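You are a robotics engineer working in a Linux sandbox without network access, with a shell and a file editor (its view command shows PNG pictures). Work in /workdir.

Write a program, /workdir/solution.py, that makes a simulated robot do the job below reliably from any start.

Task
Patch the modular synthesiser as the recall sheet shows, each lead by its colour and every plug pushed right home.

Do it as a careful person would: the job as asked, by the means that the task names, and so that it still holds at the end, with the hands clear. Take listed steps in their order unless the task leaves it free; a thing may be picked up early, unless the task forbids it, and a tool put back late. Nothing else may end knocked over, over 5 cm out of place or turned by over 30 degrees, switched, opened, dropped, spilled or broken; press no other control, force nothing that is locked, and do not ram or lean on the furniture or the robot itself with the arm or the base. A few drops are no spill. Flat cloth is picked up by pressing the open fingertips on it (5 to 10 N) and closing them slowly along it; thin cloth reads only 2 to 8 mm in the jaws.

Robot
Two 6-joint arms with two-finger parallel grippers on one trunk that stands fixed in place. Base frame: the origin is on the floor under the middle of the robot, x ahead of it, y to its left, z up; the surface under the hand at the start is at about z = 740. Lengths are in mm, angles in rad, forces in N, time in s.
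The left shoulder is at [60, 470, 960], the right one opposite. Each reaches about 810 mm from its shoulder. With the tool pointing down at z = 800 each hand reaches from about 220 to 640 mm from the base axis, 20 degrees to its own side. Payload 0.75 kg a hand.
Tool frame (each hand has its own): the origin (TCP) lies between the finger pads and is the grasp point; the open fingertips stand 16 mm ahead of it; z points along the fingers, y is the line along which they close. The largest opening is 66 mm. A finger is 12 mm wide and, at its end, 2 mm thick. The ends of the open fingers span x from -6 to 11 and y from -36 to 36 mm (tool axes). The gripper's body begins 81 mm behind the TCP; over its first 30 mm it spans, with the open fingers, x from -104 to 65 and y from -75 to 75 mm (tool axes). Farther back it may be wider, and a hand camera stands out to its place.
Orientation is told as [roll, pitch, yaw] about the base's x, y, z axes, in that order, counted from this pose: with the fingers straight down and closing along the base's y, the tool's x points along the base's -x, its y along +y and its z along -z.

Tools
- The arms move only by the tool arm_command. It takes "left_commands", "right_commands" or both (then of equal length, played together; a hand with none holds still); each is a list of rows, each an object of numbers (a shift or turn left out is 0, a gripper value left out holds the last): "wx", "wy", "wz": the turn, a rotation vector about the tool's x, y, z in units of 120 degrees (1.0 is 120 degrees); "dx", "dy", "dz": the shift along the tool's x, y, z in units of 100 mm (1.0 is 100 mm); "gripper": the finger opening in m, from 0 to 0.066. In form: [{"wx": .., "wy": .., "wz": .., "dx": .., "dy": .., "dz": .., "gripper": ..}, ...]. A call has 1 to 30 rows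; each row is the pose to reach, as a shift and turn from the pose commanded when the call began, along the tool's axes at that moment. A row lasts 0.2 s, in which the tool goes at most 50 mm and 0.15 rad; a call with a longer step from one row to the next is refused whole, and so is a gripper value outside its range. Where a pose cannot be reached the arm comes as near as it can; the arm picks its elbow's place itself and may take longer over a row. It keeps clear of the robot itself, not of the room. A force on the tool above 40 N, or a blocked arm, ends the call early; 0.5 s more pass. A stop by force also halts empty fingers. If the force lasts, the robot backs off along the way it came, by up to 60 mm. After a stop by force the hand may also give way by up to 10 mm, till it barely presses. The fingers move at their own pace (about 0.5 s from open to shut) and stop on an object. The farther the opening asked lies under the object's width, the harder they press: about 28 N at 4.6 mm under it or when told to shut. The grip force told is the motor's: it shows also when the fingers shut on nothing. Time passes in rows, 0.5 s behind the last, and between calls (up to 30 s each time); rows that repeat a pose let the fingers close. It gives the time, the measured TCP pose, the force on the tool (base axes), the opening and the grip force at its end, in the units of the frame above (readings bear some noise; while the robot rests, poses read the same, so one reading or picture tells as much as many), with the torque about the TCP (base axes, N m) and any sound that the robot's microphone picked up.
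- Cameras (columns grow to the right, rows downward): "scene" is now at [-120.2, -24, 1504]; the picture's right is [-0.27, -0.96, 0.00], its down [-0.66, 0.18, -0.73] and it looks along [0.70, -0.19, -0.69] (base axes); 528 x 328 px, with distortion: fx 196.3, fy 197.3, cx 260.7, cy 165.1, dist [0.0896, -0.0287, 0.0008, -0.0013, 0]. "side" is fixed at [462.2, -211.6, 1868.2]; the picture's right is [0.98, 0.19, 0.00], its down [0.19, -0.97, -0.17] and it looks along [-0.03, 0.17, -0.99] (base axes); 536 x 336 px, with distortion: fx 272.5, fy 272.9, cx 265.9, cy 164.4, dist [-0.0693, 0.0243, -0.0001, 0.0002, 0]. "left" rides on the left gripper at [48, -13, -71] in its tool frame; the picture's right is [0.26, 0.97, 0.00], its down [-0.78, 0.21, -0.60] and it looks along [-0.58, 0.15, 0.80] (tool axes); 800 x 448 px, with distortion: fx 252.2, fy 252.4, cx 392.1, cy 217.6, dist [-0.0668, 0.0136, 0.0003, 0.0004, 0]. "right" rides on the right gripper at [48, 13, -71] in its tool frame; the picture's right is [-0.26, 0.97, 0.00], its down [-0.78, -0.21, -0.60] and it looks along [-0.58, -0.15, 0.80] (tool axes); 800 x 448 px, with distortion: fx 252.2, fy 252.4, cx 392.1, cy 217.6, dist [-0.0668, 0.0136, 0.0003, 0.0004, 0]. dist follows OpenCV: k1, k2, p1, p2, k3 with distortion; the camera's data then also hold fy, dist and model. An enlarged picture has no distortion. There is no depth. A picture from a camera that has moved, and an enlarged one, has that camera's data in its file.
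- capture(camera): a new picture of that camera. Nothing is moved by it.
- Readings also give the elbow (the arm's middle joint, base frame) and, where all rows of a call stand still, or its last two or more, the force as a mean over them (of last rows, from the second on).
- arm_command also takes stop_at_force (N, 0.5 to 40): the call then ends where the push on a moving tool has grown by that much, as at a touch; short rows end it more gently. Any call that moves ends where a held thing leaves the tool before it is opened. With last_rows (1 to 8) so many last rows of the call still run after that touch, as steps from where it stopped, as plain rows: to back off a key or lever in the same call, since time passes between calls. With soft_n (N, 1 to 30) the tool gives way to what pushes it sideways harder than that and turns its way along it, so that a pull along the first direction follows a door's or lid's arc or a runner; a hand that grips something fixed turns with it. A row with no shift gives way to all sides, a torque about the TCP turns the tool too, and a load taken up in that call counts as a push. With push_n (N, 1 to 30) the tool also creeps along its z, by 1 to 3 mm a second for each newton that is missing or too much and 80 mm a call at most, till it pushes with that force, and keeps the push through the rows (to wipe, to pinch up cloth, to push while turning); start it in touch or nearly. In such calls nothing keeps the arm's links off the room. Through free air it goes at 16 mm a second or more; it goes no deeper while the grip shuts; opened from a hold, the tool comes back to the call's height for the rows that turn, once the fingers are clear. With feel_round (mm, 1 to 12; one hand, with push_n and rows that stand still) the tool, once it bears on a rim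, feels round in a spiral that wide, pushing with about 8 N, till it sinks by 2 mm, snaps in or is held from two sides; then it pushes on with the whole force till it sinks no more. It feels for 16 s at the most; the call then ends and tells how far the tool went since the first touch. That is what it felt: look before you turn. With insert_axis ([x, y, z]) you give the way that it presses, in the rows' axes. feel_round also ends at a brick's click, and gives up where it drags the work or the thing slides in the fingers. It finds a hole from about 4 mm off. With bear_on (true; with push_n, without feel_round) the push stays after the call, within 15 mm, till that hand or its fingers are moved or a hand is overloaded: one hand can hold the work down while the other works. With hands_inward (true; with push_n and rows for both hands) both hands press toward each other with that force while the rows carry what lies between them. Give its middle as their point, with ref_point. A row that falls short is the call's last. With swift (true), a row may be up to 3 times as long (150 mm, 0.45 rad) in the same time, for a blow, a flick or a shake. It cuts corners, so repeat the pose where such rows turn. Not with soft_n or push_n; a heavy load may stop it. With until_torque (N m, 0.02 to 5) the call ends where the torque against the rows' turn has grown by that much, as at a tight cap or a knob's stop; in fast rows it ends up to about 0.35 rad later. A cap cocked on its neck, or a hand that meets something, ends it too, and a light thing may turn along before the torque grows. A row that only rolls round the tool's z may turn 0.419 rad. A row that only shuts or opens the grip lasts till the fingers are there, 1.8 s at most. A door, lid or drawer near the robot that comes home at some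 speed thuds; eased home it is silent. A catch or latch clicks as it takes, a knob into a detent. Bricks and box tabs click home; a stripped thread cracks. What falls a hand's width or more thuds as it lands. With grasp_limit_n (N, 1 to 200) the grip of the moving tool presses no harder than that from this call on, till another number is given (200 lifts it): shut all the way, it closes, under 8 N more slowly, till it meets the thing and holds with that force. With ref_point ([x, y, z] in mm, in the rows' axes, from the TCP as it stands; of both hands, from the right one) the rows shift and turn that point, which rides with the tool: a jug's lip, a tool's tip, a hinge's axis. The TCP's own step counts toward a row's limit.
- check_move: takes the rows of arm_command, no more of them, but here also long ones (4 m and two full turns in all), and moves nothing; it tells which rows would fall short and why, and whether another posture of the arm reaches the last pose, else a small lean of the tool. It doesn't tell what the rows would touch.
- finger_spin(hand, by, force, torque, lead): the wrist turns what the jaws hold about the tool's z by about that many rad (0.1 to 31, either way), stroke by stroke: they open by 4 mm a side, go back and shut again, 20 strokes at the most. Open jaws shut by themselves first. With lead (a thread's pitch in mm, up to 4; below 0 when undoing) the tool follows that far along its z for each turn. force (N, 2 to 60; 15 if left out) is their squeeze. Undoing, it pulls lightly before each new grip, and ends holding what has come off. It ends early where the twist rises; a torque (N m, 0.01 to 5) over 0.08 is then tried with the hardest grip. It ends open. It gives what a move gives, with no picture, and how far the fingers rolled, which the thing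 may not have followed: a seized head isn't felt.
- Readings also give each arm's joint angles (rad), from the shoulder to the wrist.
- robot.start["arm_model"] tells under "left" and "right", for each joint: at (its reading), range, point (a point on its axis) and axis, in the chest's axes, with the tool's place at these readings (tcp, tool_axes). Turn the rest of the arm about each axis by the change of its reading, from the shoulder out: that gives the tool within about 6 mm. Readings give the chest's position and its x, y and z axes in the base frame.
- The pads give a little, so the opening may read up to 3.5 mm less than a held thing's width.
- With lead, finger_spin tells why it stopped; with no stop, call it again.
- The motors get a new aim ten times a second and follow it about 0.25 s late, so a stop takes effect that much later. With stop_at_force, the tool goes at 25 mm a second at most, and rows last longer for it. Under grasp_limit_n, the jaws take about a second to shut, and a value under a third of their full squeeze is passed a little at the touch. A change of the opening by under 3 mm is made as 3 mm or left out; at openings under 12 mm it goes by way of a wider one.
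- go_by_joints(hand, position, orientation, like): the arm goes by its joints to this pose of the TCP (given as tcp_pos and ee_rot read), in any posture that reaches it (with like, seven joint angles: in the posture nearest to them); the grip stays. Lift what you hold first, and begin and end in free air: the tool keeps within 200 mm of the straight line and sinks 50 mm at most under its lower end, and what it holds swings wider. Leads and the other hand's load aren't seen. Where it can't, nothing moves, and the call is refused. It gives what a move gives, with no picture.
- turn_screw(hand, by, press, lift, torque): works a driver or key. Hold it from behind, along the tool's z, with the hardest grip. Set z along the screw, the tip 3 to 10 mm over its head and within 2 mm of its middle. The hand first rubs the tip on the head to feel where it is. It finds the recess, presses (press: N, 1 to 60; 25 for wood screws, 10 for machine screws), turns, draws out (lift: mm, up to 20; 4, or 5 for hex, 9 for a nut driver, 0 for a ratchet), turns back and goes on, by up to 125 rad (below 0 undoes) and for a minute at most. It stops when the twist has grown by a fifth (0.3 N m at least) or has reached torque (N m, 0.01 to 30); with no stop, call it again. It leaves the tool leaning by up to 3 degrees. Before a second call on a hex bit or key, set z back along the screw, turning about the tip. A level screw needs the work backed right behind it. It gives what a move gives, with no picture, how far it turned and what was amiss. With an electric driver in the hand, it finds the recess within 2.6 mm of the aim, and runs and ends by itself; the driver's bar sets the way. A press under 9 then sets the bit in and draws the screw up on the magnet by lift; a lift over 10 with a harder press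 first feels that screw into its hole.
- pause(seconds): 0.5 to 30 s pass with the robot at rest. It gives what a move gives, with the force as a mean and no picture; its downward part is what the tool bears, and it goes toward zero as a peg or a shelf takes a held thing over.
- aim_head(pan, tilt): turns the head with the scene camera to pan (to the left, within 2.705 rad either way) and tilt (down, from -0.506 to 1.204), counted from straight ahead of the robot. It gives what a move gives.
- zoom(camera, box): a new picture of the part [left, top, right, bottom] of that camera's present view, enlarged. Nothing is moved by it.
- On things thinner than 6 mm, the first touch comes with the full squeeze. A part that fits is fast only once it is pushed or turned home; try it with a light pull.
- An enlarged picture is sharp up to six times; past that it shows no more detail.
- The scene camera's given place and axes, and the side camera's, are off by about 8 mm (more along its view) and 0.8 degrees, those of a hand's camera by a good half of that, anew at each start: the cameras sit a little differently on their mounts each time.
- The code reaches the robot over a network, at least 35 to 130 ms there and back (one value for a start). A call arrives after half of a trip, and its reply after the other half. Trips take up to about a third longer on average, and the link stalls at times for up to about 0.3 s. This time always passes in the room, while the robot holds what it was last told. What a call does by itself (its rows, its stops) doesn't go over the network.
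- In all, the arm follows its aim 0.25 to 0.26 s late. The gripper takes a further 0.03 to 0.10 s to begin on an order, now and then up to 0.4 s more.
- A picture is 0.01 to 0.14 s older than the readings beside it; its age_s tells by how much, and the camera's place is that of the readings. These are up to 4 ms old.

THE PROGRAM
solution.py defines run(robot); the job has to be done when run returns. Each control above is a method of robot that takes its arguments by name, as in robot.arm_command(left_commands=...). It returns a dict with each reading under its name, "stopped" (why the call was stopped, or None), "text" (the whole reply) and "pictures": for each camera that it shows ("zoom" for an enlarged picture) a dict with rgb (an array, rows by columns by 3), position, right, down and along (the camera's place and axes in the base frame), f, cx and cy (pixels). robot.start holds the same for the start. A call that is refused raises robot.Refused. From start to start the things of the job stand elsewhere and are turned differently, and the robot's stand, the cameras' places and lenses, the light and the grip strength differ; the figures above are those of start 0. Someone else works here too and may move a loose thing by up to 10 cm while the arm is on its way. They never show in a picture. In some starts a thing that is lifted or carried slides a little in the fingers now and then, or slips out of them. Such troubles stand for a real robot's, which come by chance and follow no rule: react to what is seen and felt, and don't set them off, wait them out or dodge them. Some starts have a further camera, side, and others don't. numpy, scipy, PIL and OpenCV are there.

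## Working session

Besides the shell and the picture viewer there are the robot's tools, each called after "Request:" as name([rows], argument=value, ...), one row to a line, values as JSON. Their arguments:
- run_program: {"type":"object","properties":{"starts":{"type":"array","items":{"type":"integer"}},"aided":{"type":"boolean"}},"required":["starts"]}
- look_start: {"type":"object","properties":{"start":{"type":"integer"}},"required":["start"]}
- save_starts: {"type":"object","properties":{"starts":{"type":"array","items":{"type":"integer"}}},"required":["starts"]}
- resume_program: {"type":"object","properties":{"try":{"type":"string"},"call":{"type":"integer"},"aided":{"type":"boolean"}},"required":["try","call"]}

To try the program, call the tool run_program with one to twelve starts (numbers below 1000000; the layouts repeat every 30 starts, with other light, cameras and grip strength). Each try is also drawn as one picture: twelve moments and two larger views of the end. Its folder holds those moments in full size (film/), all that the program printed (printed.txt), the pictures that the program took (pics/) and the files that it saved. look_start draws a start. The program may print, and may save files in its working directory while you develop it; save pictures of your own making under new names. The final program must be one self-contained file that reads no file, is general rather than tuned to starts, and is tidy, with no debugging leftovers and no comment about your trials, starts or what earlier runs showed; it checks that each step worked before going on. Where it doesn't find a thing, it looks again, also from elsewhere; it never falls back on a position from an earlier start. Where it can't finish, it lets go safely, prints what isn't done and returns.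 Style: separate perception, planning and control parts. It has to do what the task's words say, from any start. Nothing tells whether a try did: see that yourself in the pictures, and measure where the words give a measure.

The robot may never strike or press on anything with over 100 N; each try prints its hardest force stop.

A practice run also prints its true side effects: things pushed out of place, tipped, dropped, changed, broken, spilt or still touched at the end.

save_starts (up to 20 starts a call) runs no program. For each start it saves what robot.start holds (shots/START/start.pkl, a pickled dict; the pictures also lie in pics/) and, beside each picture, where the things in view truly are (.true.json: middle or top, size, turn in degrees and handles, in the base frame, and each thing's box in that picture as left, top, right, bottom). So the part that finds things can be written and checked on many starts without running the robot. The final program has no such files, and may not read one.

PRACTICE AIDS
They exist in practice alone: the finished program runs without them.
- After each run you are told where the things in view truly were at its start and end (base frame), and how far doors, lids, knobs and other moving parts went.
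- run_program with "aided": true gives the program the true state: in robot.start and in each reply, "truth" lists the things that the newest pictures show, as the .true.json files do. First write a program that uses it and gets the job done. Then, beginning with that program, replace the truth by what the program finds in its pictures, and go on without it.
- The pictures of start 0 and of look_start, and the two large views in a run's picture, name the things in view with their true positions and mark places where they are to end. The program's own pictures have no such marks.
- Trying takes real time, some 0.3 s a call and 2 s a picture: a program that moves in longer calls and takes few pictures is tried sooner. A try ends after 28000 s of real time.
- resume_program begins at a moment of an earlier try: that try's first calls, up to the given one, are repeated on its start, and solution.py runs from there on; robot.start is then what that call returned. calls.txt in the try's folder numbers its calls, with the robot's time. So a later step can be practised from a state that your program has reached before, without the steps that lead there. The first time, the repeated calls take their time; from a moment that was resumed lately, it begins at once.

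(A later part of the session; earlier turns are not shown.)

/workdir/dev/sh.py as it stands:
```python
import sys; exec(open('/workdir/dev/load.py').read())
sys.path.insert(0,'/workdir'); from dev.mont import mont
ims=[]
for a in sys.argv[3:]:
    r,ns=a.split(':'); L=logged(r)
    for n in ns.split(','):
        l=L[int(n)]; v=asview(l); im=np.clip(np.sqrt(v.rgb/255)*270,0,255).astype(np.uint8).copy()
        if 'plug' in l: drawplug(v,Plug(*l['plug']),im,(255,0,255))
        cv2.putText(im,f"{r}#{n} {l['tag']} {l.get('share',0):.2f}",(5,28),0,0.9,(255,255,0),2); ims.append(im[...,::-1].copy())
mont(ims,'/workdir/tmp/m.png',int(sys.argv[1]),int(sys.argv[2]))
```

```bash
cd /workdir && grep -v '^\s*$' runs/050_start85/printed.txt | sed 's/^ *//' | grep -n "poor grip" | head -3; grep -v '^\s*$' runs/050_start85/printed.txt | sed 's/^ *//' | awk '/>patch_lead yellow/{f=1} f' | head -150 | cut -c1-120 | tr '\n' '|'
```

```text
108:setback: the left hand got a poor grip on the yellow plug
125:setback: the left hand got a poor grip on the yellow plug
142:setback: the left hand got a poor grip on the yellow plug
>patch_lead yellow t=274 c=153|plan yellow [('right', 0), ('right', 2)]|>pick yellow left t=277 c=154|chose at 6.61|fit#52 0.77 [-1.3 -0.3  0.9] 1.3|fit#53 0.71 [ 1.4  0.  -0.7] 0.4|fit#54 0.71 [-0.5 -0.1  0.2] 0.5|down [ 3.3 -0.9  5.7] [2.1 0.4 9.1]|grip#55 left 1.5 0.72|holds at 43.4 slant -47.9 [-0.4 14.8] 12.5|setback: the left hand got a poor grip on the yellow plug|>recover yellow t=293 c=171|panel check 0.75 [0. 0.]|>take_stock yellow left False t=299 c=179|lying left {'blue': [[488, 102, 747], [491, 146, 747]], 'red': [[595, 373, 747], [570, 335, 747]], 'yellow': [[673, 148,|>take_stock yellow right False t=305 c=183|lying right {'white': [[550, -405, 748],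 [550, -449, 749]], 'purple': [[605, -499, 748], [607, -544, 747]]} {'white': 0.|>patch_lead yellow t=313 c=188|plan yellow [('right', 0), ('right', 2)]|>pick yellow left t=316 c=189|chose at 7.98|fit#64 0.83 [-1.7 -0.3  1. ] 2.9|fit#65 0.74 [ 1.8  0.1 -0.9] 0.3|fit#66 0.67 [-1.  -0.2 -0. ] 0.8|down [ 2.8 -0.8  6.1] [ 4.  -2.2  9.4]|grip#67 left 1.5 0.62|holds at 44.1 slant -46.8 [-0.2 15.4] 12.5|setback: the left hand got a poor grip on the yellow plug|>recover yellow t=332 c=206|panel check 0.75 [0. 0.]|>take_stock yellow left False t=338 c=214|lying left {'blue': [[491, 146, 747], [488, 102, 747]], 'red': [[595, 373, 747], [570, 335, 747]], 'yellow': [[673, 151,|>take_stock yellow right False t=344 c=218|lying right {'white': [[550, -405, 748], [550, -449, 748]], 'purple': [[606, -499, 748], [607, -544, 748]]} {'white': 0.|>patch_lead yellow t=352 c=223|plan yellow [('right', 0), ('right', 2)]|>pick yellow left t=355 c=224|chose at 10.59|fit#76 0.79 [-1.6 -0.1  1.2] 1.5|fit#77 0.70 [ 2.  -0.1 -1.3] 0.9|fit#78 0.67 [-0.8 -0.1  0.2] 0.7|down [ 2.6 -1.1  6.1] [ 8.1 -5.2  5.9]|grip#79 left 1.5 0.71|holds at 44.9 slant -47.1 [-0.5 14.4] 12.5|setback: the left hand got a poor grip on the yellow plug|>recover yellow t=371 c=241|panel check 0.76 [0. 0.]|>take_stock yellow left False t=377 c=249|lying left {'blue': [[488, 101, 747], [491, 146, 747]], 'red': [[595, 372, 747], [570, 335, 747]], 'yellow': [[675, 101,|>take_stock yellow right False t=384 c=253|lying right {'white': [[550, -405, 748], [550, -449, 749]], 'purple': [[606, -499, 748], [607, -544, 748]]} {'white': 0.|>patch_lead yellow t=392 c=258|plan yellow [('right', 0), ('right', 2)]|>pick yellow left t=394 c=259|chose at 11.84|fit#88 0.79 [-1.5 -0.   1.4] 1.1|fit#89 0.72 [ 0.8 -0.4 -0.7] 0.2|fit#90 0.70 [ 0.1  0.1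 -0.4] 0.7|down [ 2.3 -0.6  4.3] [-0.1  1.5  9.7]|grip#91 left 1.5 0.72|holds at 45.0 slant -48.1 [-0.4 14. ] 12.3|setback: the left hand got a poor grip on the yellow plug|>recover yellow t=412 c=277|panel check 0.75 [0. 0.]|>take_stock yellow left False t=418 c=285|lying left {'blue': [[491, 146, 747], [488, 102, 747]], 'red': [[595, 372, 747], [570, 335, 747]], 'yellow': [[676, 101,|>take_stock yellow right False t=425 c=289|lying right {'white': [[550, -405, 748], [551, -449, 748]], 'purple': [[606, -499, 748], [607, -544, 748]]} {'white': 0.|>patch_lead yellow t=432 c=294|plan yellow [('right', 0), ('right', 2)]|>pick yellow left t=435 c=295|chose at 11.62|fit#100 0.97 [-1.5 -0.4  2.7] 1.3|fit#101 0.94 [ 1.2 -0.2 -1.1] 0.1|fit#102 0.95 [ 0.5 -0.2 -0.3] 0.0|down [0.8 1.9 0.4] [ 2.5 -0.8  1.7]|grip#103 left 1.5 0.88|holds at 50.5 slant 52.5 [-0.1 11.4] 12.5|grip#104 left 0.3 0.93|holds at 50.5 slant 52.5 [ 0.  11.3] 12.5|>lift yellow left t=453 c=308|chose at 1.06|chose at 0.90|chose at 0.94|panel check 0.75 [0. 0.]|plan yellow [('left', 0), ('right', 2)]|>hang yellow left t=466 c=312|chose at 0.95|grip#105 left 0.3 0.73|holds at 50.6 slant 52.4 [ 0.1 11.2] 12.5|>take yellow right 2 t=469 c=314|chose at 0.12|chose at 0.32|fit#106 0.86 [-6.7 -4.3 -9.2] 15.7|fit#107 0.85 [-9.1 -3.2 -8.9] 15.3|fit#108 0.85 [-6.  -4.7 -9. ] 15.7|swing 2.0|hangs [ 280.8   54.6 1032.5] [0.2 0.2 1. ] [-7.3 -4.1 -9. ]|chose at 0.13|fit#109 0.92 [ 1.2 -0.9 -0.5] 1.4|fit#110 0.88 [5.2 1.3 0.6] 1.4|receded 5.4|fit#111 0.94 [-7.6  1.3  1.8] 1.7|grip#112 right 1.5 0.47|grip#112 right 4.0 0.72|holds at 45.3 slant 54.8 [-0.2 13.5] 13.0|setback: the right hand got a poor grip on the yellow plug|>recover yellow t=487 c=332|grip#115 left 0.3 0.76|holds at 50.6 slant 52.3 [ 0.1 11.1] 12.5|panel check 0.75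 [0. 0.]|plan yellow [('left', 0), ('right', 2)]|>hang yellow left t=494 c=337|chose at 1.42|grip#116 left 0.3 0.86|holds at 50.2 slant 51.9 [ 0.2 11.6] 12.5|>take yellow right 2 t=499 c=339|chose at 0.12|chose at 1.02|fit#117 0.98 [ -1.9   6.3 -10.9] 19.7|fit#118 0.99 [ -2.9   4.6 -10.3] 17.3|fit#119 0.99 [ -3.3   4.  -10. ] 16.6|swing 1.7|hangs [ 254.2   71.2 1034.4] [0.3 0.2 1. ] [ -2.7   5.  -10.4]|chose at 0.85|fit#120 0.97 [-1.6 -1.3  1. ] 0.8|fit#121 0.98 [ 0.1  0.5 -0.8] 0.2|fit#122 1.00 [ 9.  12.9  3.1] 1.5|receded 15.3|fit#123 0.75 [2.6 7.6 0.6] 3.3|grip#124 right 1.5 0.94|holds at 41.7 slant 55.9 [ 0.1 13.8] 12.8|setback: the right hand got a poor grip on the yellow plug|>recover yellow t=518 c=359|grip#127 left 0.3 0.87|holds at 50.4 slant 51.8 [ 0.1 11.4] 12.5|panel check 0.76 [0. 0.]|plan yellow [('left', 0), ('right', 2)]|>hang yellow left t=524 c=364|chose at 1.45|grip#128 left 0.3 0.85|holds at 50.5 slant 52.4 [ 0.2 11.1] 12.5|>take yellow right 2 t=529 c=366|chose at 0.12|chose at 1.65|fit#129 0.89 [-9.5 -4.2 -9.3] 18.1|fit#130 0.90 [-9.6 -3.6 -9.4] 16.7|fit#131 0.90 [-9.6 -3.6 -9.4] 16.8|swing 0.4|hangs [ 226.7   74.6 1038.1] [ 0.3 -0.1  1. ] [-9.6 -3.8 -9.4]|
```

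```bash
cd /workdir && grep -v '^\s*$' runs/050_start85/printed.txt | sed 's/^ *//' | awk '/>patch_lead yellow/{f=1} f' | sed -n 150,480p | grep -v "^chose\|panel check\|^fit#.* 0.9" | cut -c1-100 | tr '\n' '|'
```

```text
hangs [ 226.7   74.6 1038.1] [ 0.3 -0.1  1. ] [-9.6 -3.8 -9.4]|fit#134 0.65 [8.6 2.3 0.1] 11.6|receded 8.8|fit#135 0.65 [ 2.1 -2.7 -0.8] 5.3|grip#136 right 1.5 0.55|grip#136 right 4.0 0.83|holds at 44.2 slant 52.9 [ 0.2 17.6] 12.5|setback: the right hand got a poor grip on the yellow plug|>recover yellow t=552 c=386|grip#139 left 0.3 0.81|holds at 50.5 slant 52.6 [ 0.1 11.2] 12.3|plan yellow [('left', 0), ('right', 2)]|>hang yellow left t=559 c=391|grip#140 left 0.3 0.69|holds at 50.6 slant 52.8 [ 0.2 11. ] 12.3|>take yellow right 2 t=565 c=393|fit#142 0.89 [-10.9  17.6 -13.8] 12.0|swing 3.6|fit#144 0.88 [-0.5 -5.8  2.8] 2.3|fit#145 0.89 [-0.3 -5.3  2.5] 1.5|fit#146 0.88 [-0.4 -5.2  2.4] 1.2|swing 0.4|hangs [ 261.1  129.3 1036.7] [-0.  -0.2  1. ] [ -9.6  14.3 -10.9]|grip#150 right 1.5 0.89|holds at 50.7 slant 50.3 [0.1 4.9] 13.0|plan yellow [('left', 0), ('right', 2)]|>insert yellow left 0 t=590 c=410|azimuth -8 [ 1.   0.8  1.4 -1.3  0.7  1.9]|setback: no clear way was found|>recover yellow t=590 c=414|grip#153 left 0.3 0.67|holds at 50.7 slant 52.6 [ 0.3 10.9] 12.3|grip#154 right 0.3 0.93|holds at 50.7 slant 50.3 [0.1 4.9] 13.0|plan yellow [('left', 0), ('right', 2)]|>insert yellow left 0 t=590 c=417|azimuth -8 [ 1.   0.8  1.4 -1.3  0.7  1.9]|setback: no clear way was found|>recover yellow t=590 c=421|grip#157 left 0.3 0.69|holds at 50.7 slant 52.5 [ 0.3 10.8] 12.3|grip#158 right 0.3 0.92|holds at 50.6 slant 50.4 [0.1 5. ] 13.0|plan yellow [('left', 0), ('right', 2)]|>insert yellow left 0 t=590 c=424|azimuth -8 [ 1.   0.8  1.4 -1.3  0.7  1.9]|setback: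 no clear way was found|>recover yellow t=590 c=428|grip#161 left 0.3 0.71|holds at 50.7 slant 52.6 [ 0.3 10.8] 12.3|grip#162 right 0.3 0.93|holds at 50.6 slant 50.4 [0.1 4.9] 13.0|HEARD heard: thud|>lay_down yellow right t=700 c=435|>take_stock yellow left False t=723 c=447|lying left {'blue': [[491, 146, 747], [488, 102, 747]], 'red': [[595, 372, 747], [570, 335, 747]]} {|>take_stock yellow right False t=728 c=451|lying right {'yellow': [[346, -421, 749], [507, -473, 747]], 'white': [[550, -405, 748], [551, -449,|>patch_lead yellow t=736 c=456|plan yellow [('left', 2), ('left', 0)]|>pick yellow right t=736 c=456|down [-0.7  0.1 -0.1] [0.6 0.5 1.7]|grip#172 right 1.5 0.75|holds at 52.2 slant -90.0 [0.2 8.2] 12.3|grip#173 right 0.3 0.76|holds at 52.9 slant -90.2 [0.2 8.8] 12.3|>lift yellow right t=748 c=467|plan yellow [('left', 0), ('right', 2)]|>hand_over yellow right t=762 c=471|handover [ 364.8  -36.3 1329.2] [-0.4  0.2 -0.9]|grip#174 right 0.3 0.81|holds at 53.2 slant -90.2 [0.2 9.3] 12.3|fit#175 0.81 [ 4.8  4.4 -1. ] 2.2|fit#176 0.82 [-0.8  0.4  0.4] 1.2|fit#177 0.79 [-0.2 -0.1  0.4] 0.7|grip#178 left 1.5 0.81|holds at 13.5 slant -70.4 [-0.   7.1] 5.1|grip#179 left 0.3 0.91|holds at 13.7 slant -70.6 [-0.   7.3] 5.1|plan yellow [('left', 0), ('right', 2)]|>hand_over yellow left t=784 c=485|handover [ 340.2  -32.2 1413.2] [-0.9  0.2 -0.3]|grip#180 left 0.3 0.85|holds at 13.4 slant -70.4 [-0.1  7.1] 5.1|fit#182 0.89 [1.9 1.8 0.5] 0.2|grip#184 right 1.5 0.73|holds at 50.3 slant 51.1 [0.2 5.6] 13.0|grip#185 right 0.3 0.85|holds at 50.3 slant 51.1 [0.2 5.7] 13.0|plan yellow [('left', 0), ('right', 2)]|>hang yellow right t=808 c=502|grip#186 right 0.3 0.75|grip#186 right 4.0 0.84|holds at 49.3 slant 52.3 [-0.   8.4] 13.0|>take yellow left 0 t=812 c=504|fit#187 0.75 [-13.3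  30.3   8.8] 21.0|fit#189 0.78 [-14.   30.4   9.1] 20.3|swing 5.0|fit#190 0.88 [-4.9 -0.1  1.3] 17.6|fit#191 0.88 [-5.1 -0.2  1.3] 18.2|fit#192 0.87 [-5.1 -0.2  1.3] 18.3|swing 0.1|hangs [ 252.5   -9.2 1056.6] [0.5 0.3 0.8] [-20.9  30.3  11.3]|setback: the left hand does not hold the yellow plug|>recover yellow t=845 c=527|grip#198 right 0.3 0.83|holds at 49.3 slant 52.4 [-0.   8.4] 13.0|plan yellow [('left', 0), ('right', 2)]|>hang yellow right t=852 c=532|grip#199 right 0.3 0.87|holds at 49.3 slant 52.7 [-0.1  8.2] 13.0|>take yellow left 0 t=857 c=534|fit#200 0.39 [ 37.2 -36.1 -22.8] 32.9|fit#202 0.43 [  3.8 -15.2  -2.6] 37.6|setback: the yellow plug was not seen to hang still|>recover yellow t=861 c=542|grip#205 right 0.3 0.90|holds at 49.3 slant 52.7 [-0.1  8.2] 13.0|plan yellow [('left', 0), ('right', 2)]|>hang yellow right t=871 c=547|grip#206 right 0.3 0.88|holds at 49.0 slant 52.5 [-0.2  8.4] 13.0|>take yellow left 0 t=878 c=549|swing 0.1|hangs [ 265.4   -1.3 1064.1] [ 0.7 -0.   0.7] [ 0.5 22.9 16.7]|fit#212 1.00 [ 0.6 -1.2 -1.8] 1.0|grip#213 left 1.5 0.95|holds at 52.7 slant 51.0 [0.1 3.9] 12.3|plan yellow [('left', 0), ('right', 2)]|>insert yellow left 0 t=896 c=564|azimuth -8 [ 1.   0.8  1.4 -1.2  0.7  1.8]|grip#214 left 0.3 0.94|holds at 52.7 slant 51.3 [0.  3.9] 12.3|grip#215 right 0.3 0.93|holds at 48.8 slant 52.8 [-0.1  8.9] 13.0|jack 0.67 [-1.1  0.3  1.2]|grip#218 left 0.3 0.94|holds at 52.9 slant 51.3 [0.  3.7] 12.3|probe [-1.2 -2.3  0.7] [ 0.1 -0.3 -0.3]|probe [ 0.1 -2.2  0.7] [-1.1  1.4  1.8]|probe [-0.3 -2.2 -0.7] [-2.5  3.2  2.4]|probe [-0.2 -2.2 -0.8] [-3.   3.5  3. ]|probe [ 1.1 -1.5  1.3] [-0.4 -0.8  1.2]|probe [ 0.  -0.1 -2.5] [-0.9  1.   1.1]|probe [ 1.  -0.  -6.6] [-2.4  2.   3.5]|push 8 15.3 [-3.4  2.8  5.9] False|push 14 11.2 [-2.9  2.6 11.2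] False|push 19 -1.4 [-3.5  3.8 14.7] True|plan yellow [('right', 2)]|>insert yellow right 2 t=947 c=593|azimuth 8 [ 1.   0.8  1.4 -1.3  0.6  1.8]|grip#219 right 0.3 0.94|holds at 48.8 slant 52.8 [-0.1  9.1] 13.0|jack 0.66 [-1.5  0.7  1.6]|grip#222 right 0.3 0.88|holds at 48.8 slant 52.8 [-0.1  9.1] 13.0|probe [ 0.1 -0.8 -2.1] [-2.3 -2.9  0.8]|probe [ 0.4 -0.1 -5.7] [-1.4 -3.1  0.8]|push 8 11.1 [-4.2 -4.4  4.6] False|push 14 8.7 [-5.1 -4.3 10.9] False|push 19 -1.6 [-2.2 -2.3 14.1] True|>take_stock yellow right False t=986 c=616|lying right {'white': [[550, -405, 748], [551, -449, 748]], 'purple': [[606, -499, 748], [607, -544,|>patch_lead white t=992 c=620|plan white [('left', 1), ('right', 6)]|>pick white right t=992 c=620|fit#227 0.87 [0.2 0.2 4.2] 3.6|down [ 0.2 -0.2 -0.8] [ 4.4  0.8 -2.1]|grip#230 right 1.5 0.88|holds at 13.8 slant -90.7 [0.1 8.2] 5.1|grip#231 right 0.3 0.87|holds at 13.7 slant -91.4 [0.1 8.3] 5.1|>lift white right t=1003 c=631|plan white [('left', 1), ('right', 6)]|>hand_over white right t=1016 c=635|handover [ 347.8   34.7 1406.4] [-1.   0.1 -0.2]|grip#232 right 0.3 0.73|holds at 13.7 slant -90.9 [0.3 8. ] 5.1|fit#233 0.84 [ 0.1  8.  -0.7] 2.8|fit#234 0.81 [ 0.6 -1.4  0.4] 0.2|fit#235 0.83 [ 1.1 -2.  -0. ] 1.2|grip#236 left 1.5 0.78|holds at 52.3 slant 52.0 [-0.1  1.9] 13.0|grip#237 left 0.3 0.83|holds at 52.2 slant 52.1 [-0.1  2. ] 13.0|plan white [('left', 1), ('right', 6)]|>hang white left t=1047 c=654|grip#238 left 0.3 0.94|holds at 52.3 slant 52.2 [-0.  2.] 13.0|>take white right 6 t=1050 c=656|swing 4.3|swing 0.2|hangs [ 252.4   74.9 1049.8] [-0.1 -0.1  1. ] [-10.7  10.6   5.7]|grip#247 right 1.5 0.58|grip#247 right 4.0 0.67|holds at 46.7 slant 49.2 [ 0.2 11.6] 13.0|plan white [('left', 1), ('right', 6)]|>insert white left 1 t=1076 c=671|azimuth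 0 [ 1.1  0.8  1.4 -1.2  0.8  1.9]|grip#248 left 0.3 0.84|holds at 52.2 slant 52.4 [-0.1  1.8] 13.0|grip#249 right 0.3 0.72|holds at 46.5 slant 49.7 [ 0.1 12. ] 13.0|jack 0.64 [-1.7  0.2  1.6]|grip#252 left 0.3 0.74|holds at 52.3 slant 52.5 [-0.2  1.7] 13.0|probe [-0.5  1.  -1.4] [ 0.3 -0.8  0.4]|probe [ 0.4  0.2 -4.7] [-0.2  1.4  1.4]|push 8 10.8 [-2.4  4.2  4.4] False|push 14 9.7 [-4.6  5.2 11.5] False|push 19 -1.6 [-1.8  3.3 14.3] True|plan white [('right', 6)]|>insert white right 6 t=1124 c=690|azimuth -12 [ 1.   0.7  1.6 -1.3  0.8  2. ]|grip#253 right 0.3 0.76|holds at 46.2 slant 50.2 [ 0.1 12.6] 13.0|jack 0.67 [-0.7  0.6  0.7]|grip#256 right 0.3 0.76|holds at 45.9 slant 50.2 [ 0.1 13.4] 13.0|probe [-0.5  0.2 -1.2] [ 0.3 -0.3  1.6]|probe [ 0.1  0.4 -5.6] [-2.2  0.4  1.6]|push 8 20.1 [-4.  -1.4  7. ] False|push 14 19.7 [-3.9 -1.2 12.5] False|push 19 4.0 [-2.4 -0.7 13.9] False|push 24 2.4 [-4.2 -2.8 20.9] False|push 29 -8.3 [-3.1 -3.  25.8] False|>draw_out white right 6 t=1156 c=708|pull 1 -33.0999070446361 [-1.5  1.1 -0.8]|STOPPED stopped in row 7 (right hand): the held thing left the tool; the commanded pose is now the|pull 2 -15.78963485232407 [ 1.5  1.3 -0.1]|pull 3 28.074531718641992 [ 2.5  3.  -1.2]|setback: the white plug was not drawn out of OSCILLATOR PITCH|>recover white t=1173 c=720|
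```

```bash
cd /workdir && python3 dev/sh.py 4 400 50.85:52,54,55,102,106,110,112,122 && echo ok
```

```text
ok
```

View /workdir/tmp/m.png

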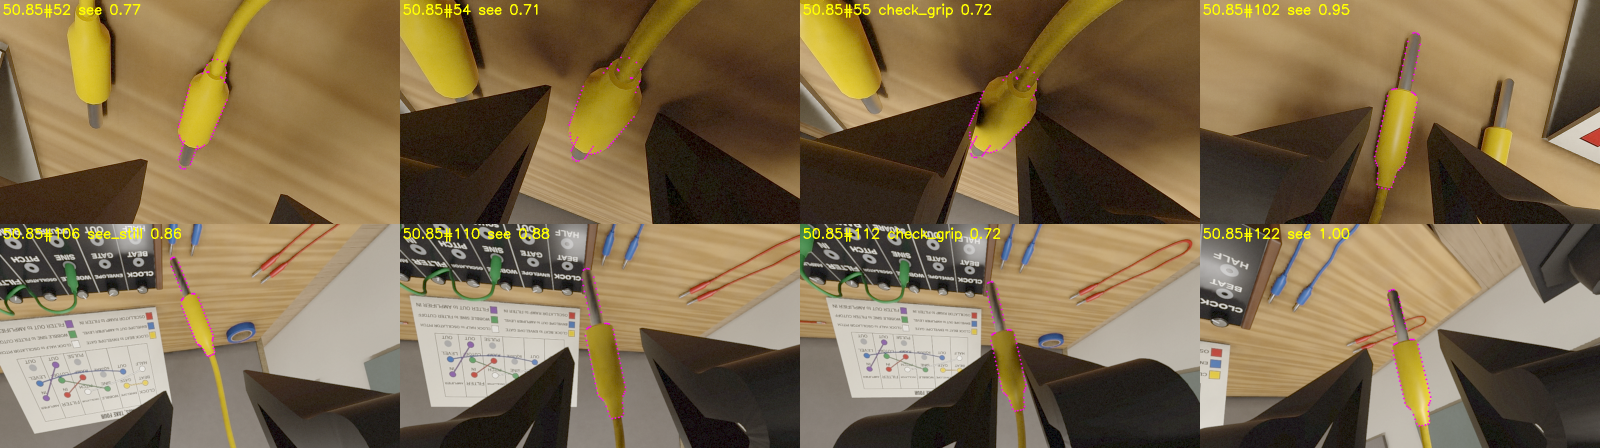

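```bash
cd /workdir && grep -v '^\s*$' runs/050_start86/printed.txt | sed 's/^ *//' | awk '/>patch_lead purple/{f=1} f' | head -130 | grep -v "^chose\|panel check" | cut -c1-100 | tr '\n' '|'; echo; echo; grep -v '^\s*$' runs/050_start102/printed.txt | sed 's/^ *//' | awk '/>patch_lead green/{f=1} f' | head -50 | grep -v "^chose" | cut -c1-250 | tr '\n' '|'
```

```text
>patch_lead purple t=986 c=609|plan purple [('right', 11), ('right', 12)]|>pick purple right t=989 c=610|fit#183 0.85 [-1.6  0.6  2.6] 2.8|fit#184 0.88 [-0.1  0.  -0.9] 0.5|fit#185 0.86 [ 0.2  0.  -0.7] 0.0|down [-0.1 -0.5  0.4] [ 0.6 -0.5  1.1]|grip#186 right 1.5 0.46|holds at 50.7 slant -91.6 [ 0.3 10. ] 12.0|grip#187 right 0.3 0.45|holds at 50.9 slant -91.7 [0.4 9.9] 12.0|>lift purple right t=1000 c=621|plan purple [('right', 11), ('right', 12)]|>hand_over purple right t=1012 c=625|handover [ 305.9  -58.2 1395.7] [ 0.8 -0.2 -0.5]|grip#188 right 0.3 0.42|setback: the purple plug does not show in the right hand|>recover purple t=1018 c=631|grip#191 right 0.3 0.42|setback: the purple plug does not show in the right hand|>lay_down purple right t=1018 c=632|>take_stock purple left False t=1040 c=646|lying left {} {}|>take_stock purple right False t=1045 c=650|lying right {'purple': [[342, -488, 748]]} {'purple': 0.0}|>patch_lead purple t=1052 c=655|plan purple [('right', 11), ('right', 12)]|>pick purple right t=1052 c=655|fit#198 0.91 [-1.1  0.9  3.1] 2.5|fit#199 0.91 [-0.1  0.3  0. ] 1.0|fit#200 0.94 [ 0.  -0.2 -0.7] 0.5|down [ 0.1 -1.1  0.2] [-2.4  0.3  0.9]|grip#201 right 1.5 0.46|holds at 49.8 slant -89.2 [0.3 9.8] 12.0|grip#202 right 0.3 0.47|holds at 49.7 slant -89.2 [0.3 9.9] 12.0|>lift purple right t=1066 c=668|plan purple [('right', 11), ('right', 12)]|>hand_over purple right t=1079 c=672|handover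 [ 319.2 -101.6 1385.2] [-0.  -0.6 -0.8]|grip#203 right 0.3 0.42|setback: the purple plug does not show in the right hand|>recover purple t=1084 c=678|grip#206 right 0.3 0.41|setback: the purple plug does not show in the right hand|>lay_down purple right t=1084 c=679|>take_stock purple left False t=1105 c=693|lying left {} {}|>take_stock purple right False t=1110 c=697|lying right {'purple': [[358, -487, 748]]} {'purple': 0.0}|>patch_lead purple t=1117 c=702|plan purple [('right', 11), ('right', 12)]|>pick purple right t=1117 c=702|fit#213 0.84 [-1.   0.1  1.1] 1.7|fit#214 0.91 [-0.4  0.7  0.5] 0.5|fit#215 0.93 [ 0.  -0.1 -0.5] 0.2|down [-0.7  1.2  0.3] [-1.7 -0.1  0.8]|grip#216 right 1.5 0.49|holds at 51.7 slant -92.2 [0.3 9. ] 13.0|grip#217 right 0.3 0.48|holds at 52.2 slant -91.7 [0.3 9.3] 13.0|>lift purple right t=1130 c=714|plan purple [('right', 11), ('right', 12)]|>hand_over purple right t=1142 c=718|handover [ 301.1   36.3 1411.8] [-0.9  0.2 -0.5]|grip#218 right 0.3 0.42|setback: the purple plug does not show in the right hand|>recover purple t=1148 c=724|grip#221 right 0.3 0.42|setback: the purple plug does not show in the right hand|>lay_down purple right t=1148 c=725|>take_stock purple left False t=1170 c=739|lying left {} {}|>take_stock purple right False t=1176 c=743|lying right {'purple': [[361, -488, 748], [363, -437, 748]]} {'purple': 0.0}|>patch_lead purple t=1182 c=748|plan purple [('right', 11), ('right', 12)]|>pick purple right t=1182 c=748|fit#228 0.89 [-1.   0.4  1.8] 0.0|fit#229 0.87 [-0.1  0.1 -0.3] 0.2|fit#230 0.90 [-0.3  0.1 -0.2] 0.1|down [-0.2 -0.   1.3] [-2.   1.4  0.5]|grip#231 right 1.5 0.46|holds at 50.9 slant -91.6 [ 0.2 11.2] 12.0|grip#232 right 0.3 0.47|holds at 50.8 slant -91.7 [ 0.2 11.3] 12.0|>lift purple right t=1196 c=761|plan purple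 [('right', 11), ('right', 12)]|>hand_over purple right t=1208 c=765|handover [ 366.6   -9.4 1416.1] [ 0.1 -0.  -1. ]|grip#233 right 0.3 0.41|

>patch_lead green t=92 c=53|plan green [('left', 4), ('left', 10)]|>pick green right t=92 c=53|fit#18 0.89 [-0.5 -0.1  0.2] 1.5|fit#19 0.87 [ 0.3 -0.1 -0.2] 0.1|fit#20 0.90 [-0.6  0.2  0.6] 0.3|down [ 0.7 -0.3  2.1] [-3.1 -0.9 13.3]|grip#21 right 1.5 0.54|holds at 49.7 slant -75.5 [ 0.2 10.9] 12.4|grip#22 right 0.3 0.61|holds at 49.7 slant -75.8 [ 0.2 10.9] 12.4|>drag_free green right t=106 c=66|STOPPED stopped in row 12 (right hand): the arm was blocked; the commanded pose is now the measure|drag 25 20 False [ 574.8 -312.9  834.6] [-2.2  1.1 -1. ]|grip#23 right 0.3 0.51|holds at 49.5 slant -76.1 [ 0.3 10.9] 12.1|STOPPED stopped in row 16 (right hand): the arm was blocked; the commanded pose is now the measure|drag 25 35 False [ 554.8 -306.   865.2] [ 0.6  1.9 -1.9]|grip#24 right 0.3 0.51|holds at 49.2 slant -76.6 [ 0.2 10.9] 12.1|STOPPED stopped in row 18 (right hand): the arm was blocked; the commanded pose is now the measure|drag 15 50 False [ 519.4 -304.4  918.8] [ 2.3  2.1 -0.4]|
```

```bash
cd /workdir && grep -v '^\s*$' runs/050_start88/printed.txt | sed 's/^ *//' | awk '/>patch_lead yellow/{f=1} f' | grep -v "^chose\|^fit#\|^grip#\|^holds" | cut -c1-150 | head -170 | tr '\n' '|'
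```

```text
>patch_lead yellow t=292 c=163|plan yellow [('right', 0), ('right', 2)]|>pick yellow left t=296 c=164|down [-0.1 -0.6  0.7] [ 1.2 -1.2  4.4]|>drag_free yellow left t=309 c=176|STOPPED stopped in row 18 (left hand): the arm was blocked; the commanded pose is now the measured|drag 25 20 False [541.4 210.9 799.4] [-3.2  1.7  0.5]|STOPPED stopped in row 16 (left hand): the arm was blocked; the commanded pose is now the measured|drag 25 35 False [513.7 217.3 824.8] [-1.   0.3 -0.4]|STOPPED stopped in row 17 (left hand): the arm was blocked; the commanded pose is now the measured|drag 15 50 False [476.4 225.8 864.6] [-1.3 -0.4 -0.8]|STOPPED stopped in row 14 (left hand): the arm was blocked; the commanded pose is now the measured|drag 35 45 False [485.1 224.  871.2] [-2.3  1.7 -2.4]|STOPPED stopped in row 13 (left hand): the arm was blocked; the commanded pose is now the measured|drag 0 30 False [440.  266.3 848. ] [-2.2 -0.3 -1.3]|STOPPED stopped in row 17 (left hand): the arm was blocked; the commanded pose is now the measured|drag 10 65 False [430.9 243.8 900.8] [-1.7 -0.3 -4.9]|STOPPED stopped in row 15 (left hand): the arm was blocked; the commanded pose is now the measured|drag 25 20 False [463.2 290.4 856.7] [-1.3  0.  -1.6]|STOPPED stopped in row 18 (left hand): the arm was blocked; the commanded pose is now the measured|drag 25 35 False [505.  315.7 887.6] [ 1.  -1.4  0.1]|STOPPED stopped in row 18 (left hand): the arm was blocked; the commanded pose is now the measured|drag 15 50 False [487.6 307.5 960.8] [ 0.  -1.8 -2.5]|setback: the yellow lead is caught under the synthesiser|>recover yellow t=353 c=202|panel check 0.06 [-11.9   7.7] 0.89 [ 8.7 70.6] 8.3|setback: the synthesiser has been shifted|>take_stock yellow left False t=360 c=210|lying left {'yellow':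 [[466, 257, 746], [631, 190, 747]], 'blue': [[413, 277, 747], [405, 235, 746]], 'red': [[534, 305, 747], [516, 346, 747]]} {'yel|>take_stock yellow right False t=367 c=214|lying right {'white': [[482, -397, 748], [484, -414, 747]], 'purple': [[423, -512, 748], [435, -469, 747]]} {'white': 0.4, 'purple': 0.0}|>patch_lead yellow t=376 c=219|plan yellow [('left', 0), ('right', 2)]|>pick yellow left t=379 c=220|down [-0.8 -0.   1.4] [-3.3  0.8  1. ]|>drag_free yellow left t=392 c=232|setback: the yellow lead is caught under the synthesiser|>recover yellow t=397 c=240|panel check 0.89 [0. 0.]|>take_stock yellow left False t=404 c=248|lying left {'yellow': [[466, 257, 746], [629, 190, 747]], 'blue': [[413, 277, 747], [404, 236, 746]], 'red': [[533, 305, 747], [515, 347, 747]]} {'yel|>take_stock yellow right False t=411 c=252|lying right {'white': [[482, -397, 747], [484, -414, 747]], 'purple': [[423, -512, 748], [435, -469, 748]]} {'white': 0.4, 'purple': 0.0}|>patch_lead yellow t=419 c=257|plan yellow [('left', 0), ('right', 2)]|>pick yellow left t=422 c=258|down [ 0.4 -0.2  0.1] [-4.3  2.1  1.2]|>drag_free yellow left t=434 c=269|setback: the yellow lead is caught under the synthesiser|>recover yellow t=440 c=277|panel check 0.89 [0. 0.]|>take_stock yellow left False t=446 c=285|lying left {'yellow': [[466, 257, 746], [629, 190, 747]], 'blue': [[413, 277, 747], [405, 235, 746]], 'red': [[533, 305, 747], [516, 347, 747]]} {'yel|>take_stock yellow right False t=453 c=289|lying right {'white': [[482, -396, 747], [485, -414, 747]], 'purple': [[423, -511, 748], [435, -468, 747]]} {'white': 0.0, 'purple': 0.0}|>patch_lead yellow t=462 c=294|plan yellow [('left', 0), ('right', 2)]|>pick yellow left t=465 c=295|down [-0.1 -1.2  0.9] [-4.   1.8  1.1]|>drag_free yellow left t=477 c=306|setback: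 the yellow lead is caught under the synthesiser|>recover yellow t=482 c=314|panel check 0.89 [0. 0.]|>take_stock yellow left False t=489 c=322|lying left {'yellow': [[466, 257, 746], [626, 189, 747]], 'blue': [[413, 277, 747], [405, 235, 746]], 'red': [[534, 305, 746], [515, 347, 747]]} {'yel|>take_stock yellow right False t=497 c=326|lying right {'white': [[482, -396, 748], [484, -414, 747]], 'purple': [[423, -511, 748], [435, -469, 747]]} {'white': 0.2, 'purple': 0.0}|>patch_lead yellow t=505 c=331|plan yellow [('left', 0), ('right', 2)]|>pick yellow left t=508 c=332|down [ 1.1 -0.1  1.6] [ 0.1 -0.3  1.2]|>drag_free yellow left t=520 c=343|setback: the yellow lead is caught under the synthesiser|>recover yellow t=526 c=351|panel check 0.89 [0. 0.]|>take_stock yellow left False t=532 c=359|lying left {'yellow': [[466, 257, 746], [628, 187, 747]], 'blue': [[413, 277, 747], [405, 235, 746]], 'red': [[534, 305, 747], [516, 347, 747]]} {'yel|>take_stock yellow right False t=539 c=363|lying right {'white': [[482, -397, 747], [485, -414, 747]], 'purple': [[423, -512, 748], [436, -469, 747]]} {'white': 0.2, 'purple': 0.0}|>patch_lead yellow t=548 c=368|plan yellow [('left', 0), ('right', 2)]|>pick yellow left t=551 c=369|down [ 0.4 -1.4  0.4] [ 1.  -0.9  1.1]|>drag_free yellow left t=563 c=380|setback: the yellow lead is caught under the synthesiser|>recover yellow t=568 c=388|panel check 0.89 [0. 0.]|>take_stock yellow left False t=575 c=396|lying left {'yellow': [[466, 257, 746], [627, 187, 747]], 'blue': [[413, 277, 747], [405, 235, 746]], 'red': [[534, 305, 747], [516, 347, 747]]} {'yel|>take_stock yellow right False t=582 c=400|lying right {'white': [[482, -396, 747], [484, -414, 747]], 'purple': [[423, -511, 748], [436, -469, 747]]} {'white': 0.1, 'purple': 0.0}|>patch_lead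 yellow t=591 c=405|plan yellow [('left', 0), ('right', 2)]|>pick yellow left t=594 c=406|down [0.1 0.6 0.7] [0.9 0.  2. ]|>drag_free yellow left t=606 c=417|setback: the yellow lead is caught under the synthesiser|>recover yellow t=611 c=425|panel check 0.89 [0. 0.]|>take_stock yellow left False t=618 c=433|lying left {'yellow': [[466, 257, 746], [627, 188, 747]], 'blue': [[413, 277, 747], [405, 235, 746]], 'red': [[534, 305, 746], [516, 347, 747]]} {'yel|>take_stock yellow right False t=625 c=437|lying right {'white': [[482, -396, 747], [485, -414, 747]], 'purple': [[423, -511, 748], [435, -469, 748]]} {'white': 0.5, 'purple': 0.0}|>patch_lead yellow t=634 c=442|plan yellow [('left', 0), ('right', 2)]|>pick yellow left t=637 c=443|down [-1.1  0.1 -0.5] [ 1.  -0.4  0.9]|>drag_free yellow left t=650 c=456|drag 25 20 True [491.1 548.9 878.2] [ -7.4 -19.6  -9.9]|drag 25 35 True [468.7 562.4 979.2] [  0.  -13.3 -19.7]|>lift yellow left t=666 c=461|STOPPED stopped in row 6 (left hand): the arm was blocked; the commanded pose is now the measured |STOPPED stopped in row 18 (left hand): the force on the tool passed its limit at 55 N (the reading|setback: a free move was cut short (stopped in row 18 (left hand): the force on the tool passed its limit at 55 N (the readings are from after the sto|>recover yellow t=672 c=468|panel check 0.05 [  4.1 -10.4] 0.87 [ 34.3 159.8] 0.8|setback: the synthesiser has been shifted|plan yellow [('left', 0), ('left', 2)]|>hand_over yellow left t=672 c=470|handover [ 300.1   78.2 1408.1] [-0.2 -0.  -1. ]|STOPPED stopped in row 30 (left hand): the arm was blocked; the commanded pose is now the measured|setback: a free move was cut short (stopped in row 30 (left hand): the arm was blocked; the commanded pose is now the measured one)|>recover yellow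 t=682 c=475|panel check 0.06 [-12.5   1.8] 0.86 [ 66.6 -23.3] 24.5|setback: the synthesiser has been shifted|plan yellow [('left', 2), ('left', 0)]|>hand_over yellow left t=682 c=477|handover [ 394.3   38.8 1310.3] [ 0.1  0.4 -0.9]|STOPPED stopped in row 21 (left hand): the arm was blocked; the commanded pose is now the measured|setback: a free move was cut short (stopped in row 21 (left hand): the arm was blocked; the commanded pose is now the measured one)|>recover yellow t=688 c=482|panel check 0.05 [-2.1 -4.7] 0.55 [  9.8 -36.7] 8.5|setback: the synthesiser has been shifted|plan yellow [('left', 2), ('left', 0)]|>hand_over yellow left t=688 c=484|handover [ 325.4   36.9 1401.5] [-0.1  0.1 -1. ]|HEARD heard: thud, thud|plan yellow [('left', 2), ('left', 0)]|>hang yellow right t=728 c=502|>take yellow left 2 t=732 c=504|swing 65.6|swing 0.4|hangs [ 305.   -46.7 1050. ] [0.2 0.3 0.9] [20.6  6.3 10.4]|plan yellow [('left', 2), ('left', 0)]|>insert yellow left 2 t=791 c=523|azimuth -84 [ 0.3  0.8  1.4  1.1  0.9 -2. ]|panel check 0.05 [14.3  0.9] 0.77 [ -60.8 -177.6] 19.7|setback: the synthesiser has been shifted|>recover yellow t=802 c=532|panel check 0.84 [1.4 0.1]|FAILED 802.3 RuntimeError('too many setbacks') ['run:2589', 'job:2586', 'work:2486', 'patch_lead:2434']|seated 2 t 802.3 real 1243|
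```

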